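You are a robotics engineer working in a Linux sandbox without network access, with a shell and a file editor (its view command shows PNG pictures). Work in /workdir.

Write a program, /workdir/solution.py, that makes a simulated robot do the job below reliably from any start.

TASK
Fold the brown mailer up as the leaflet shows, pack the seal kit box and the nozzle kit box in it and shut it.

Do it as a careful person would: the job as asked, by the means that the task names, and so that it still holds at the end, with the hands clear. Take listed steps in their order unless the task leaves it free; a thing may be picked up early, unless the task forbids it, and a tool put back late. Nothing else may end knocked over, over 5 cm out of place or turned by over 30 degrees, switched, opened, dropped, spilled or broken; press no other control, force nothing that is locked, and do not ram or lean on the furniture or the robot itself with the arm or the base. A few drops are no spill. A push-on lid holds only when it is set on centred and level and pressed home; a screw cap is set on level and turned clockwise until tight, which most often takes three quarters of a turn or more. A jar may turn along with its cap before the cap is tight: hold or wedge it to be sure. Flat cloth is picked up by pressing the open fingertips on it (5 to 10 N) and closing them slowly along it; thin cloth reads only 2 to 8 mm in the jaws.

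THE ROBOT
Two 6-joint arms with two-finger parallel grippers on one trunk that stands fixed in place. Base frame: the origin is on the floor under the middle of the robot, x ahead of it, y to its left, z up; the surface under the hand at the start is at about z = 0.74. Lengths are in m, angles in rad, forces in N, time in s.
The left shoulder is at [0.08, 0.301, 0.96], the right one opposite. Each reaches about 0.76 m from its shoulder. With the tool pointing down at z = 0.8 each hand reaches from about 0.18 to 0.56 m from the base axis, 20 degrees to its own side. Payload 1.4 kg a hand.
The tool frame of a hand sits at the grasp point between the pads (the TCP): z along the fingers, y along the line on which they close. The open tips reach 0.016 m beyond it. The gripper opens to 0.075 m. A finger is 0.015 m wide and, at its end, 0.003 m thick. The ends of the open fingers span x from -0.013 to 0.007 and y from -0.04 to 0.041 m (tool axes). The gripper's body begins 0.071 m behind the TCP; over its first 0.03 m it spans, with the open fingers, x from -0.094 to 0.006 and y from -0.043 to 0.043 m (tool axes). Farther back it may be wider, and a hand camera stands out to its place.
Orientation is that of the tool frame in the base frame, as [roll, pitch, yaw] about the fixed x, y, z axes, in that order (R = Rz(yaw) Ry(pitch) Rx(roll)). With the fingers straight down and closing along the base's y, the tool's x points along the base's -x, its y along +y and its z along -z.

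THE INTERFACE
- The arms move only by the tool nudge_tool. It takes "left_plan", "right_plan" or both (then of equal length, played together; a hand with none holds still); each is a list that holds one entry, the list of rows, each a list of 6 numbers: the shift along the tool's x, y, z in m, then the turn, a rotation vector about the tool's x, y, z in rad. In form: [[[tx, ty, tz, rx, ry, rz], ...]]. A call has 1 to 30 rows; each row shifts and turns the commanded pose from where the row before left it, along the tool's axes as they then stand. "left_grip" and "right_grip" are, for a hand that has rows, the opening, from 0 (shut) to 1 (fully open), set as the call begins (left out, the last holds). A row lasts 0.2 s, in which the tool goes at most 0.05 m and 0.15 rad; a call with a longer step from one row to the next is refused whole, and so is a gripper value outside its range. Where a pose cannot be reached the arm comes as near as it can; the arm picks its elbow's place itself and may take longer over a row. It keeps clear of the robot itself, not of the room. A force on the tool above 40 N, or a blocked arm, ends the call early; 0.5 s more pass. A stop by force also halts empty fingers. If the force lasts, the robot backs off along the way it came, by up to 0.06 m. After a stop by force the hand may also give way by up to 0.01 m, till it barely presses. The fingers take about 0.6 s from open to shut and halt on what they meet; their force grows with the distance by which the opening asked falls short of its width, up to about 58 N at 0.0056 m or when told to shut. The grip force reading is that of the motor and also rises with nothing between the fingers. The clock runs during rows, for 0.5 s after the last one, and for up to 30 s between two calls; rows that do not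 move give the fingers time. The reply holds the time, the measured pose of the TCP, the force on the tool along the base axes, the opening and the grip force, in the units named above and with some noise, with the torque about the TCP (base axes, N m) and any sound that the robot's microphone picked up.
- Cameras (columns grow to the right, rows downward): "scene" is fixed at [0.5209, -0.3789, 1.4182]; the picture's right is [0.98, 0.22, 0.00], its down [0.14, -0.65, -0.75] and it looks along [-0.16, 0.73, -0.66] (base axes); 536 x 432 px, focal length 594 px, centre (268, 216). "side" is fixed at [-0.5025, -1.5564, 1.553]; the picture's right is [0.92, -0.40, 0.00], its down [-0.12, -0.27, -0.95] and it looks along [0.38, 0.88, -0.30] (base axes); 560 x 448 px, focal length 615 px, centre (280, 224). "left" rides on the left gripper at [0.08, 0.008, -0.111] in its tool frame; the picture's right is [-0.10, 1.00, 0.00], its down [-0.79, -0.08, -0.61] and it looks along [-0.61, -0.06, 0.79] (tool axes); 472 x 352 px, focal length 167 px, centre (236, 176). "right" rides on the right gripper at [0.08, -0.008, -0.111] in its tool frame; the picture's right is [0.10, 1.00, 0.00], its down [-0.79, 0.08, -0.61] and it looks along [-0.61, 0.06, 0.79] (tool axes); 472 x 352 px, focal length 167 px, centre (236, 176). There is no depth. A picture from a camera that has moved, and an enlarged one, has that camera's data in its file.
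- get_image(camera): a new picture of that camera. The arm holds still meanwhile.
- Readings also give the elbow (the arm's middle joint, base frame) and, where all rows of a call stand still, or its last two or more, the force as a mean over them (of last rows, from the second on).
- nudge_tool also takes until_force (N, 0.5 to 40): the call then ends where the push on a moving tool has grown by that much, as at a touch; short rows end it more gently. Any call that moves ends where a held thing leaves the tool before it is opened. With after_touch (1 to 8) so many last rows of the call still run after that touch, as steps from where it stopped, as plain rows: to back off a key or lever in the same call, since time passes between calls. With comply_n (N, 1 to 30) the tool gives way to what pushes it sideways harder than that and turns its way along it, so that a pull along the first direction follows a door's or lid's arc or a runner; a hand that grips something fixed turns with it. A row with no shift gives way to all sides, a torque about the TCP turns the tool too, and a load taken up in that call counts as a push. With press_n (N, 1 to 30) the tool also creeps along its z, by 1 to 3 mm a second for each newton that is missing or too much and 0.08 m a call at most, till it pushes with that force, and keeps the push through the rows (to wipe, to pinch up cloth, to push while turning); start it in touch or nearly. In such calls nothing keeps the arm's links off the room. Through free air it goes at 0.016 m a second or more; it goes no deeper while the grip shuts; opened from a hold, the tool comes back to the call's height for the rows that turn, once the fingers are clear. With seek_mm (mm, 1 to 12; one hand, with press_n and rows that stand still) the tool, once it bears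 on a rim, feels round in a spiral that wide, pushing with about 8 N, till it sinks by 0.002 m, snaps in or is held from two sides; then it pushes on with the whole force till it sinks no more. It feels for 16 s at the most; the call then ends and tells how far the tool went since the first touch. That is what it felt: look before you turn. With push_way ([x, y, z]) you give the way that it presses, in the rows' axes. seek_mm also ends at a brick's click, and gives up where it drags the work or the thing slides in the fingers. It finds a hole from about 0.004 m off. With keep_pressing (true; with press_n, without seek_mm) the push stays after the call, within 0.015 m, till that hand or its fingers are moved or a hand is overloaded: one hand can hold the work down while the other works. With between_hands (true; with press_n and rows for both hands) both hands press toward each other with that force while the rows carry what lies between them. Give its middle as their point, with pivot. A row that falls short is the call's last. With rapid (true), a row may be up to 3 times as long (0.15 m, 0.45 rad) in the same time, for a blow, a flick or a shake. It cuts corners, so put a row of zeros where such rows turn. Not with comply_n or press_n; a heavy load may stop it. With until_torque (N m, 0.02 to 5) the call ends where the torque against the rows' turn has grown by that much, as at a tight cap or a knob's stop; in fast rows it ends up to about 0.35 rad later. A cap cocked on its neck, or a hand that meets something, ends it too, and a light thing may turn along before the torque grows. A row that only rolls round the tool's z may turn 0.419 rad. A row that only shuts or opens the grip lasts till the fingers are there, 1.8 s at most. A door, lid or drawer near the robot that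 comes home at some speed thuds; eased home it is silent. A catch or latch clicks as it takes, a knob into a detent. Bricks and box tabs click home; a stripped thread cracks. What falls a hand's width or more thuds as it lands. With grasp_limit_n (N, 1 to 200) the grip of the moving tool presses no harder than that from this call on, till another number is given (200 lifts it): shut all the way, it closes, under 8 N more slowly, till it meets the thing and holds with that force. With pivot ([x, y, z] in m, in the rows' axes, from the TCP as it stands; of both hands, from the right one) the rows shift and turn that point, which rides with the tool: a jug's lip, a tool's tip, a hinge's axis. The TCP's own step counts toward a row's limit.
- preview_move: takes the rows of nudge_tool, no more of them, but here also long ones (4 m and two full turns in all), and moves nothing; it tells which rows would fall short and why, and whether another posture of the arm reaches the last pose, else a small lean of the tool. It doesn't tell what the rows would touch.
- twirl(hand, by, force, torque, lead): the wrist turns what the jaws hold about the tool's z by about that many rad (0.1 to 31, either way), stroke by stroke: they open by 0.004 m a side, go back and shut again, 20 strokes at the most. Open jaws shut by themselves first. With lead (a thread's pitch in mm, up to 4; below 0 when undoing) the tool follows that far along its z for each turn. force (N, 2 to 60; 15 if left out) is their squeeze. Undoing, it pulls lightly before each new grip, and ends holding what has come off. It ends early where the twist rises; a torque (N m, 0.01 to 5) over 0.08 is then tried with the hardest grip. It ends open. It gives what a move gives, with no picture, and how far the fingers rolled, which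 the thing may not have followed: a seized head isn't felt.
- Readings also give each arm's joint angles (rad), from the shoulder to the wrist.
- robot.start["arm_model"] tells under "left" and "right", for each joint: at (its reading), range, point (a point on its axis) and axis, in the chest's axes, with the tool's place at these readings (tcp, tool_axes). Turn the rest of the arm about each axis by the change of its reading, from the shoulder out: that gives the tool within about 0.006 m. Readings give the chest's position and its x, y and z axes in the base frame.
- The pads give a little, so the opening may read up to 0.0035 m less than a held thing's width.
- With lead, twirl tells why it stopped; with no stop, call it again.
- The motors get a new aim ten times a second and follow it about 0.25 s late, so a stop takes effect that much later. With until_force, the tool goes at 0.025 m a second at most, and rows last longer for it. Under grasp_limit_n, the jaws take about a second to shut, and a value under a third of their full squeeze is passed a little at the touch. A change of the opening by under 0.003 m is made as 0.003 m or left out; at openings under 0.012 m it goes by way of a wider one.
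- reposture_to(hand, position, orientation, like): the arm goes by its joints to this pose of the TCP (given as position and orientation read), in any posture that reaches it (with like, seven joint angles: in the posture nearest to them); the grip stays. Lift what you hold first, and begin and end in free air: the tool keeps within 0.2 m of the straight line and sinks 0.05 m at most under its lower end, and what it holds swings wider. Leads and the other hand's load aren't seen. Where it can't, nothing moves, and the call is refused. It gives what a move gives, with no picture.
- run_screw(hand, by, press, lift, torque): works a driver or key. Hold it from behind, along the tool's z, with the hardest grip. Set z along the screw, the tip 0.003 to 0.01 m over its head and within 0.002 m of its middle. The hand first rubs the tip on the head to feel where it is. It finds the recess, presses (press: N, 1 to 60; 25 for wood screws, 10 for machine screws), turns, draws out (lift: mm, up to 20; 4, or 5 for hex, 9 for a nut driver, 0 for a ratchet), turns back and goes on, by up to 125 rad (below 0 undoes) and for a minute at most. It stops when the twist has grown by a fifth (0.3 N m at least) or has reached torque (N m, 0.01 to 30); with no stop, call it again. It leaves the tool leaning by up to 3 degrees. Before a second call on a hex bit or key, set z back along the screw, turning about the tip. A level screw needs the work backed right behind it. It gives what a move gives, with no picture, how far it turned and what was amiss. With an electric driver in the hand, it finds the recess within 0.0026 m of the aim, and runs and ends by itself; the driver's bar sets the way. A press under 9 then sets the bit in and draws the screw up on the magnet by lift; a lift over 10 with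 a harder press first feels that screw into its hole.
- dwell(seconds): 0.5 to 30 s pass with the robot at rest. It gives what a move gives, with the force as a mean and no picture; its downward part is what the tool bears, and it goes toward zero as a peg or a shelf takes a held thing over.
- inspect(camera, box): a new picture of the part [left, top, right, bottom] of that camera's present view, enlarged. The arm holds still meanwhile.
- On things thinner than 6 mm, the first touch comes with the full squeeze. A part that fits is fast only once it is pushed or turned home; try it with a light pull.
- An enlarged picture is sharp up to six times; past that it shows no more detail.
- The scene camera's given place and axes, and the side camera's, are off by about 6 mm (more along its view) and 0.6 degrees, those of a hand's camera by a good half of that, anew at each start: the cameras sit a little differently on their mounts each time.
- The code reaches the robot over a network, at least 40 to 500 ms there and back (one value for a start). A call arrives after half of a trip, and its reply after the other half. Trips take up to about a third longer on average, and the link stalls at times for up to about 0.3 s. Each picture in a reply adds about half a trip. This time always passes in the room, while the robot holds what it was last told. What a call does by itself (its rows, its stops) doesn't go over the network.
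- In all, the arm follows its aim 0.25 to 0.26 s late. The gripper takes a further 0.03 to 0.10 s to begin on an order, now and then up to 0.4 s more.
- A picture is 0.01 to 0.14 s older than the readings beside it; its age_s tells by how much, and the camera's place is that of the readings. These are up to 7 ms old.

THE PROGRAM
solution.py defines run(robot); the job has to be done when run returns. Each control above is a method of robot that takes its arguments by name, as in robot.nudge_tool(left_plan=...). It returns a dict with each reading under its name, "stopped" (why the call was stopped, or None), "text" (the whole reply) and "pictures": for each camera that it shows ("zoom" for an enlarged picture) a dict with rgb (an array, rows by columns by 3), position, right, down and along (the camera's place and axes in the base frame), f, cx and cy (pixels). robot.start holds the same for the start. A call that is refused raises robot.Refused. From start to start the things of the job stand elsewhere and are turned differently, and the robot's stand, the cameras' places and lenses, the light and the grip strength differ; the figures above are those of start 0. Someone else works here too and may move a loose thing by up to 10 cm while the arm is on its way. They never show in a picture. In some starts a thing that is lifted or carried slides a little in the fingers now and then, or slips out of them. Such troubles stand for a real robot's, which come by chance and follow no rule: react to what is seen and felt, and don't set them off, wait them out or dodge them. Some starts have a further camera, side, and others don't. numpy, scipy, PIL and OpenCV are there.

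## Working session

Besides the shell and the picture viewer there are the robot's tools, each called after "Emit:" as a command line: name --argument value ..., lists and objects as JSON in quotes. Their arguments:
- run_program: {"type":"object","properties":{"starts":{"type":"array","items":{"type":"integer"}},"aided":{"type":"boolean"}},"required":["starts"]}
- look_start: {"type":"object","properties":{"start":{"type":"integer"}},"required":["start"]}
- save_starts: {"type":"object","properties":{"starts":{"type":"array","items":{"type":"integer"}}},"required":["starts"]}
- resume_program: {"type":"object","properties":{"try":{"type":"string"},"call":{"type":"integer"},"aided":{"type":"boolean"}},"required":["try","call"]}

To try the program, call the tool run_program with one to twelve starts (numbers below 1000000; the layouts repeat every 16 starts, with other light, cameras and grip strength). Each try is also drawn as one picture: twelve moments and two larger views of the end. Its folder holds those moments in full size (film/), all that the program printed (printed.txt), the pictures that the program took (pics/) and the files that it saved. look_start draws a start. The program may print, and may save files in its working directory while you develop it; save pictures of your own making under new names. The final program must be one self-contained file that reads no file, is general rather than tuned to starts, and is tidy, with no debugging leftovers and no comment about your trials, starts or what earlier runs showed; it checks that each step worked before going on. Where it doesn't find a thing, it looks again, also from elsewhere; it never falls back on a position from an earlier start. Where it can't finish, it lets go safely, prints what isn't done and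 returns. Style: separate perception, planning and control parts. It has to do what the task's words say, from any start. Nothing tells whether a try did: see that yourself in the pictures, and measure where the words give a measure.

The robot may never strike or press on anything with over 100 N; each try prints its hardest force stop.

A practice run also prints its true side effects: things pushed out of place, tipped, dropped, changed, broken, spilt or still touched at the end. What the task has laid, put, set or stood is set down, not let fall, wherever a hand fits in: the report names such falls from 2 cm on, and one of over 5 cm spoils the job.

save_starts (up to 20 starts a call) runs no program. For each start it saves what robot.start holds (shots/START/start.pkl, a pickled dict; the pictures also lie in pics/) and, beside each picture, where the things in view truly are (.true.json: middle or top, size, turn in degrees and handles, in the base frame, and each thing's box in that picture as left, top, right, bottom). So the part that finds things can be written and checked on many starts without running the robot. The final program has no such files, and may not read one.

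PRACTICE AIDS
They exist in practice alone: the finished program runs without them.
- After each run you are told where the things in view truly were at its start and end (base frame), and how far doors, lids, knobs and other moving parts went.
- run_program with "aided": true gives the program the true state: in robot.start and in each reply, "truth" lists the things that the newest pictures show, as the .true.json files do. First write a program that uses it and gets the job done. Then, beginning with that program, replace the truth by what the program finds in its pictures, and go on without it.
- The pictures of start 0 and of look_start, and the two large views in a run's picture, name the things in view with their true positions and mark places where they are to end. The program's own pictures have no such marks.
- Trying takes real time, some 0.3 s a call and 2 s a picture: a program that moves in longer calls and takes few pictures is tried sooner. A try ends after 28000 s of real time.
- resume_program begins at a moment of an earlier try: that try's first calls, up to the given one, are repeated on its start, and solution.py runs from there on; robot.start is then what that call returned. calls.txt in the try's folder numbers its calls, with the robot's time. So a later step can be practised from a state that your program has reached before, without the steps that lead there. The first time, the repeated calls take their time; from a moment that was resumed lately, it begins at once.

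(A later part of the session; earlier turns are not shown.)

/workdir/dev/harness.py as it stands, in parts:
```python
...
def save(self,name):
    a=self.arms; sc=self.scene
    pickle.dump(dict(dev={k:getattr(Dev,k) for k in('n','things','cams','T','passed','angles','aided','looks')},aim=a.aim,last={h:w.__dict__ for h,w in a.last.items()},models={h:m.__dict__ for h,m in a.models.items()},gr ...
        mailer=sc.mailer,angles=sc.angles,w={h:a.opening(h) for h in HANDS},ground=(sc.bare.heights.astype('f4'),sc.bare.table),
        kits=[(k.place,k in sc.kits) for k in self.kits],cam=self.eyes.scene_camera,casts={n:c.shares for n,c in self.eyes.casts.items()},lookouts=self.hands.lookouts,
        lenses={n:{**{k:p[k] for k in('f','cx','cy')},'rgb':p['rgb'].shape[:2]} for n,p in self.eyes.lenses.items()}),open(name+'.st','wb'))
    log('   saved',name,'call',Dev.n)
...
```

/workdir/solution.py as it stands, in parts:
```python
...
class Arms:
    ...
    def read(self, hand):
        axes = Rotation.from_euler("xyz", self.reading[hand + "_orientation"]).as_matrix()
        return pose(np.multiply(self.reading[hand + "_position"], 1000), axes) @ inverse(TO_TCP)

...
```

```bash
cd /workdir && ls runs | grep '^108' && ls runs/108_start214 runs/108_start214/film && python3 -c "import ast;ast.parse(open('solution.py').read());print('ok')" && wc -l solution.py && ls -l --time-style=full-iso solution.py
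```

```text
108_start212
108_start213
108_start214
108_start215
108_start216
108_start217
108_start218
108_start219
108_start220
108_start221
108_start222
108_start223
runs/108_start214:
calls.txt
film
film.png
pics
printed.txt
solution.py

runs/108_start214/film:
00_0s.png
01_89s.png
02_218s.png
03_383s.png
04_681s.png
05_860s.png
06_1134s.png
07_1372s.png
08_1597s.png
09_1868s.png
10_2234s.png
11_2502s.png
ok
3193 solution.py
-rw-r--r-- 1 agent agent 164136 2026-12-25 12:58:28.928863493 +0000 solution.py
```

```bash
cd /workdir && python3 - <<'E'
import glob
from PIL import Image, ImageDraw
ims=[]
for s in range(212,224):
    fs=sorted(glob.glob(f'runs/108_start{s}/film/*.png'))
    f=[x for x in fs if '/11_' in x] or fs[-1:]
    im=Image.open(f[0]).convert('RGB'); print(s,f,im.size)
    im=im.resize((480,int(480*im.size[1]/im.size[0])))
    ImageDraw.Draw(im).text((5,5),str(s),fill=(255,0,0))
    ims.append(im)
w,h=ims[0].size
M=Image.new('RGB',(4*w,3*h))
for i,im in enumerate(ims): M.paste(im,((i%4)*w,(i//4)*h))
M.save('/tmp/end108.png')
E
```

```text
212 ['runs/108_start212/film/11_2333s.png'] (640, 400)
213 ['runs/108_start213/film/11_1836s.png'] (640, 400)
214 ['runs/108_start214/film/11_2502s.png'] (640, 400)
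215 ['runs/108_start215/film/11_1878s.png'] (640, 400)
216 ['runs/108_start216/film/11_2087s.png'] (640, 400)
217 ['runs/108_start217/film/11_2204s.png'] (640, 400)
218 ['runs/108_start218/film/11_1642s.png'] (640, 400)
219 ['runs/108_start219/film/11_2058s.png'] (640, 400)
220 ['runs/108_start220/film/11_1850s.png'] (640, 400)
221 ['runs/108_start221/film/11_1898s.png'] (640, 400)
222 ['runs/108_start222/film/11_2048s.png'] (640, 400)
223 ['runs/108_start223/film/11_1795s.png'] (640, 400)
```

View /tmp/end108.png

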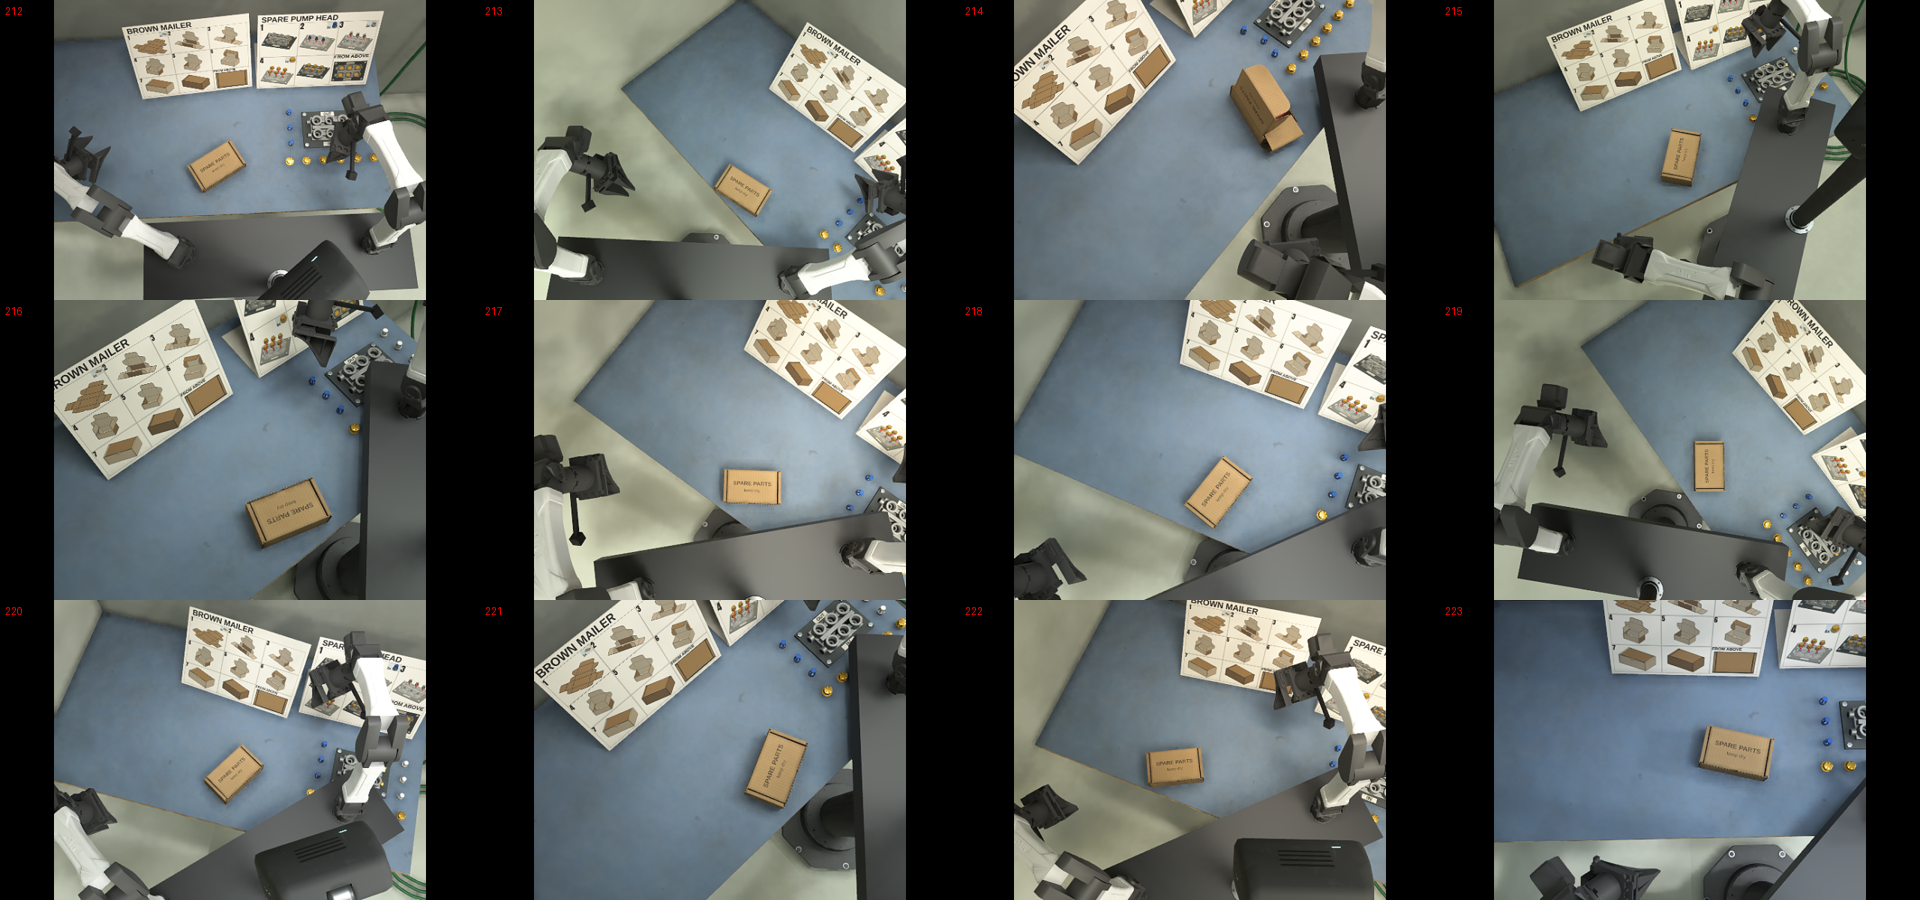

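```bash
cd /workdir && cmp solution.py runs/108_start214/solution.py && echo same; for s in $(seq 212 223); do echo "== $s"; cat runs/108_start$s/printed.txt; done
```

```text
same
== 212
raising the tuck flap: the tuck flap did not come up
raising the tuck flap: the tuck flap did not come up
creasing the back wall: the fingertips have slipped off the card
creasing the back wall: the fingertips have slipped off the card
The mailer is folded, packed and shut.
== 213
raising the tuck flap: the tuck flap did not come up
raising the tuck flap: the tuck flap did not come up
folding the left back ear: the mailer has been moved
The mailer is folded, packed and shut.
== 214
raising the front flap: a move ended early: stopped in row 4 (right hand): the force on the tool passed its limit at 40 N (the readings are from after the stop); the commanded pose is now the measured one
raising the front flap: the front flap did not come up
raising the tuck flap: the tuck flap did not come up
rolling in the left side wall: a move ended early: stopped in row 2 (left hand): the held thing left the tool; the commanded pose is now the measured one
shutting the lid: there is no room for it
shutting the lid: a move ended early: stopped in row 4 (right hand): the force on the tool passed its limit at 45 N (the readings are from after the stop); the commanded pose is now the measured one
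folding the right wing: there is no room for it
shutting the lid: there is no room for it
shutting the lid: there is no room for it
shutting the lid: there is no room for it
shutting the lid: there is no room for it
shutting the lid: there is no room for it
Stopped: shutting the lid did not work. Not done: shutting the lid, pressing the lid home.
== 215
raising the front flap: the front flap did not come up
shutting the lid: the tuck flap has not gone in
shutting the lid: the tuck flap has not gone in
shutting the lid: the tuck flap has not gone in
The mailer is folded, packed and shut.
== 216
raising the front flap: the front flap did not come up
raising the tuck flap: the tuck flap did not come up
raising the tuck flap: the tuck flap did not come up
shutting the lid: the tuck flap has not gone in
The mailer is folded, packed and shut.
== 217
raising the front flap: a move ended early: stopped in row 4 (right hand): the force on the tool passed its limit at 40 N (the readings are from after the stop); the commanded pose is now the measured one
raising the tuck flap: the tuck flap did not come up
raising the tuck flap: the tuck flap did not come up
raising the tuck flap: the tuck flap did not come up
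creasing the front wall: the fingertips have slipped off the card
creasing the back wall: the fingertips have slipped off the card
packing the seal kit box: the seal kit box has been moved
The mailer is folded, packed and shut.
== 218
raising the front flap: the front flap did not come up
raising the tuck flap: the tuck flap did not come up
The mailer is folded, packed and shut.
== 219
raising the front flap: the front flap did not come up
raising the front flap: the front flap did not come up
raising the tuck flap: the tuck flap did not come up
raising the tuck flap: the tuck flap did not come up
raising the tuck flap: the tuck flap did not come up
The mailer is folded, packed and shut.
== 220
raising the tuck flap: the tuck flap did not come up
The mailer is folded, packed and shut.
== 221
raising the front flap: the front flap did not come up
raising the tuck flap: the tuck flap did not come up
raising the tuck flap: the tuck flap did not come up
raising the tuck flap: the tuck flap did not come up
The mailer is folded, packed and shut.
== 222
raising the front flap: the front flap did not come up
raising the tuck flap: the tuck flap did not come up
raising the tuck flap: the tuck flap did not come up
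packing the nozzle kit box: the nozzle kit box has slipped out of the hand
The mailer is folded, packed and shut.
== 223
raising the front flap: the front flap did not come up
raising the tuck flap: the tuck flap did not come up
raising the tuck flap: the tuck flap did not come up
The mailer is folded, packed and shut.
```

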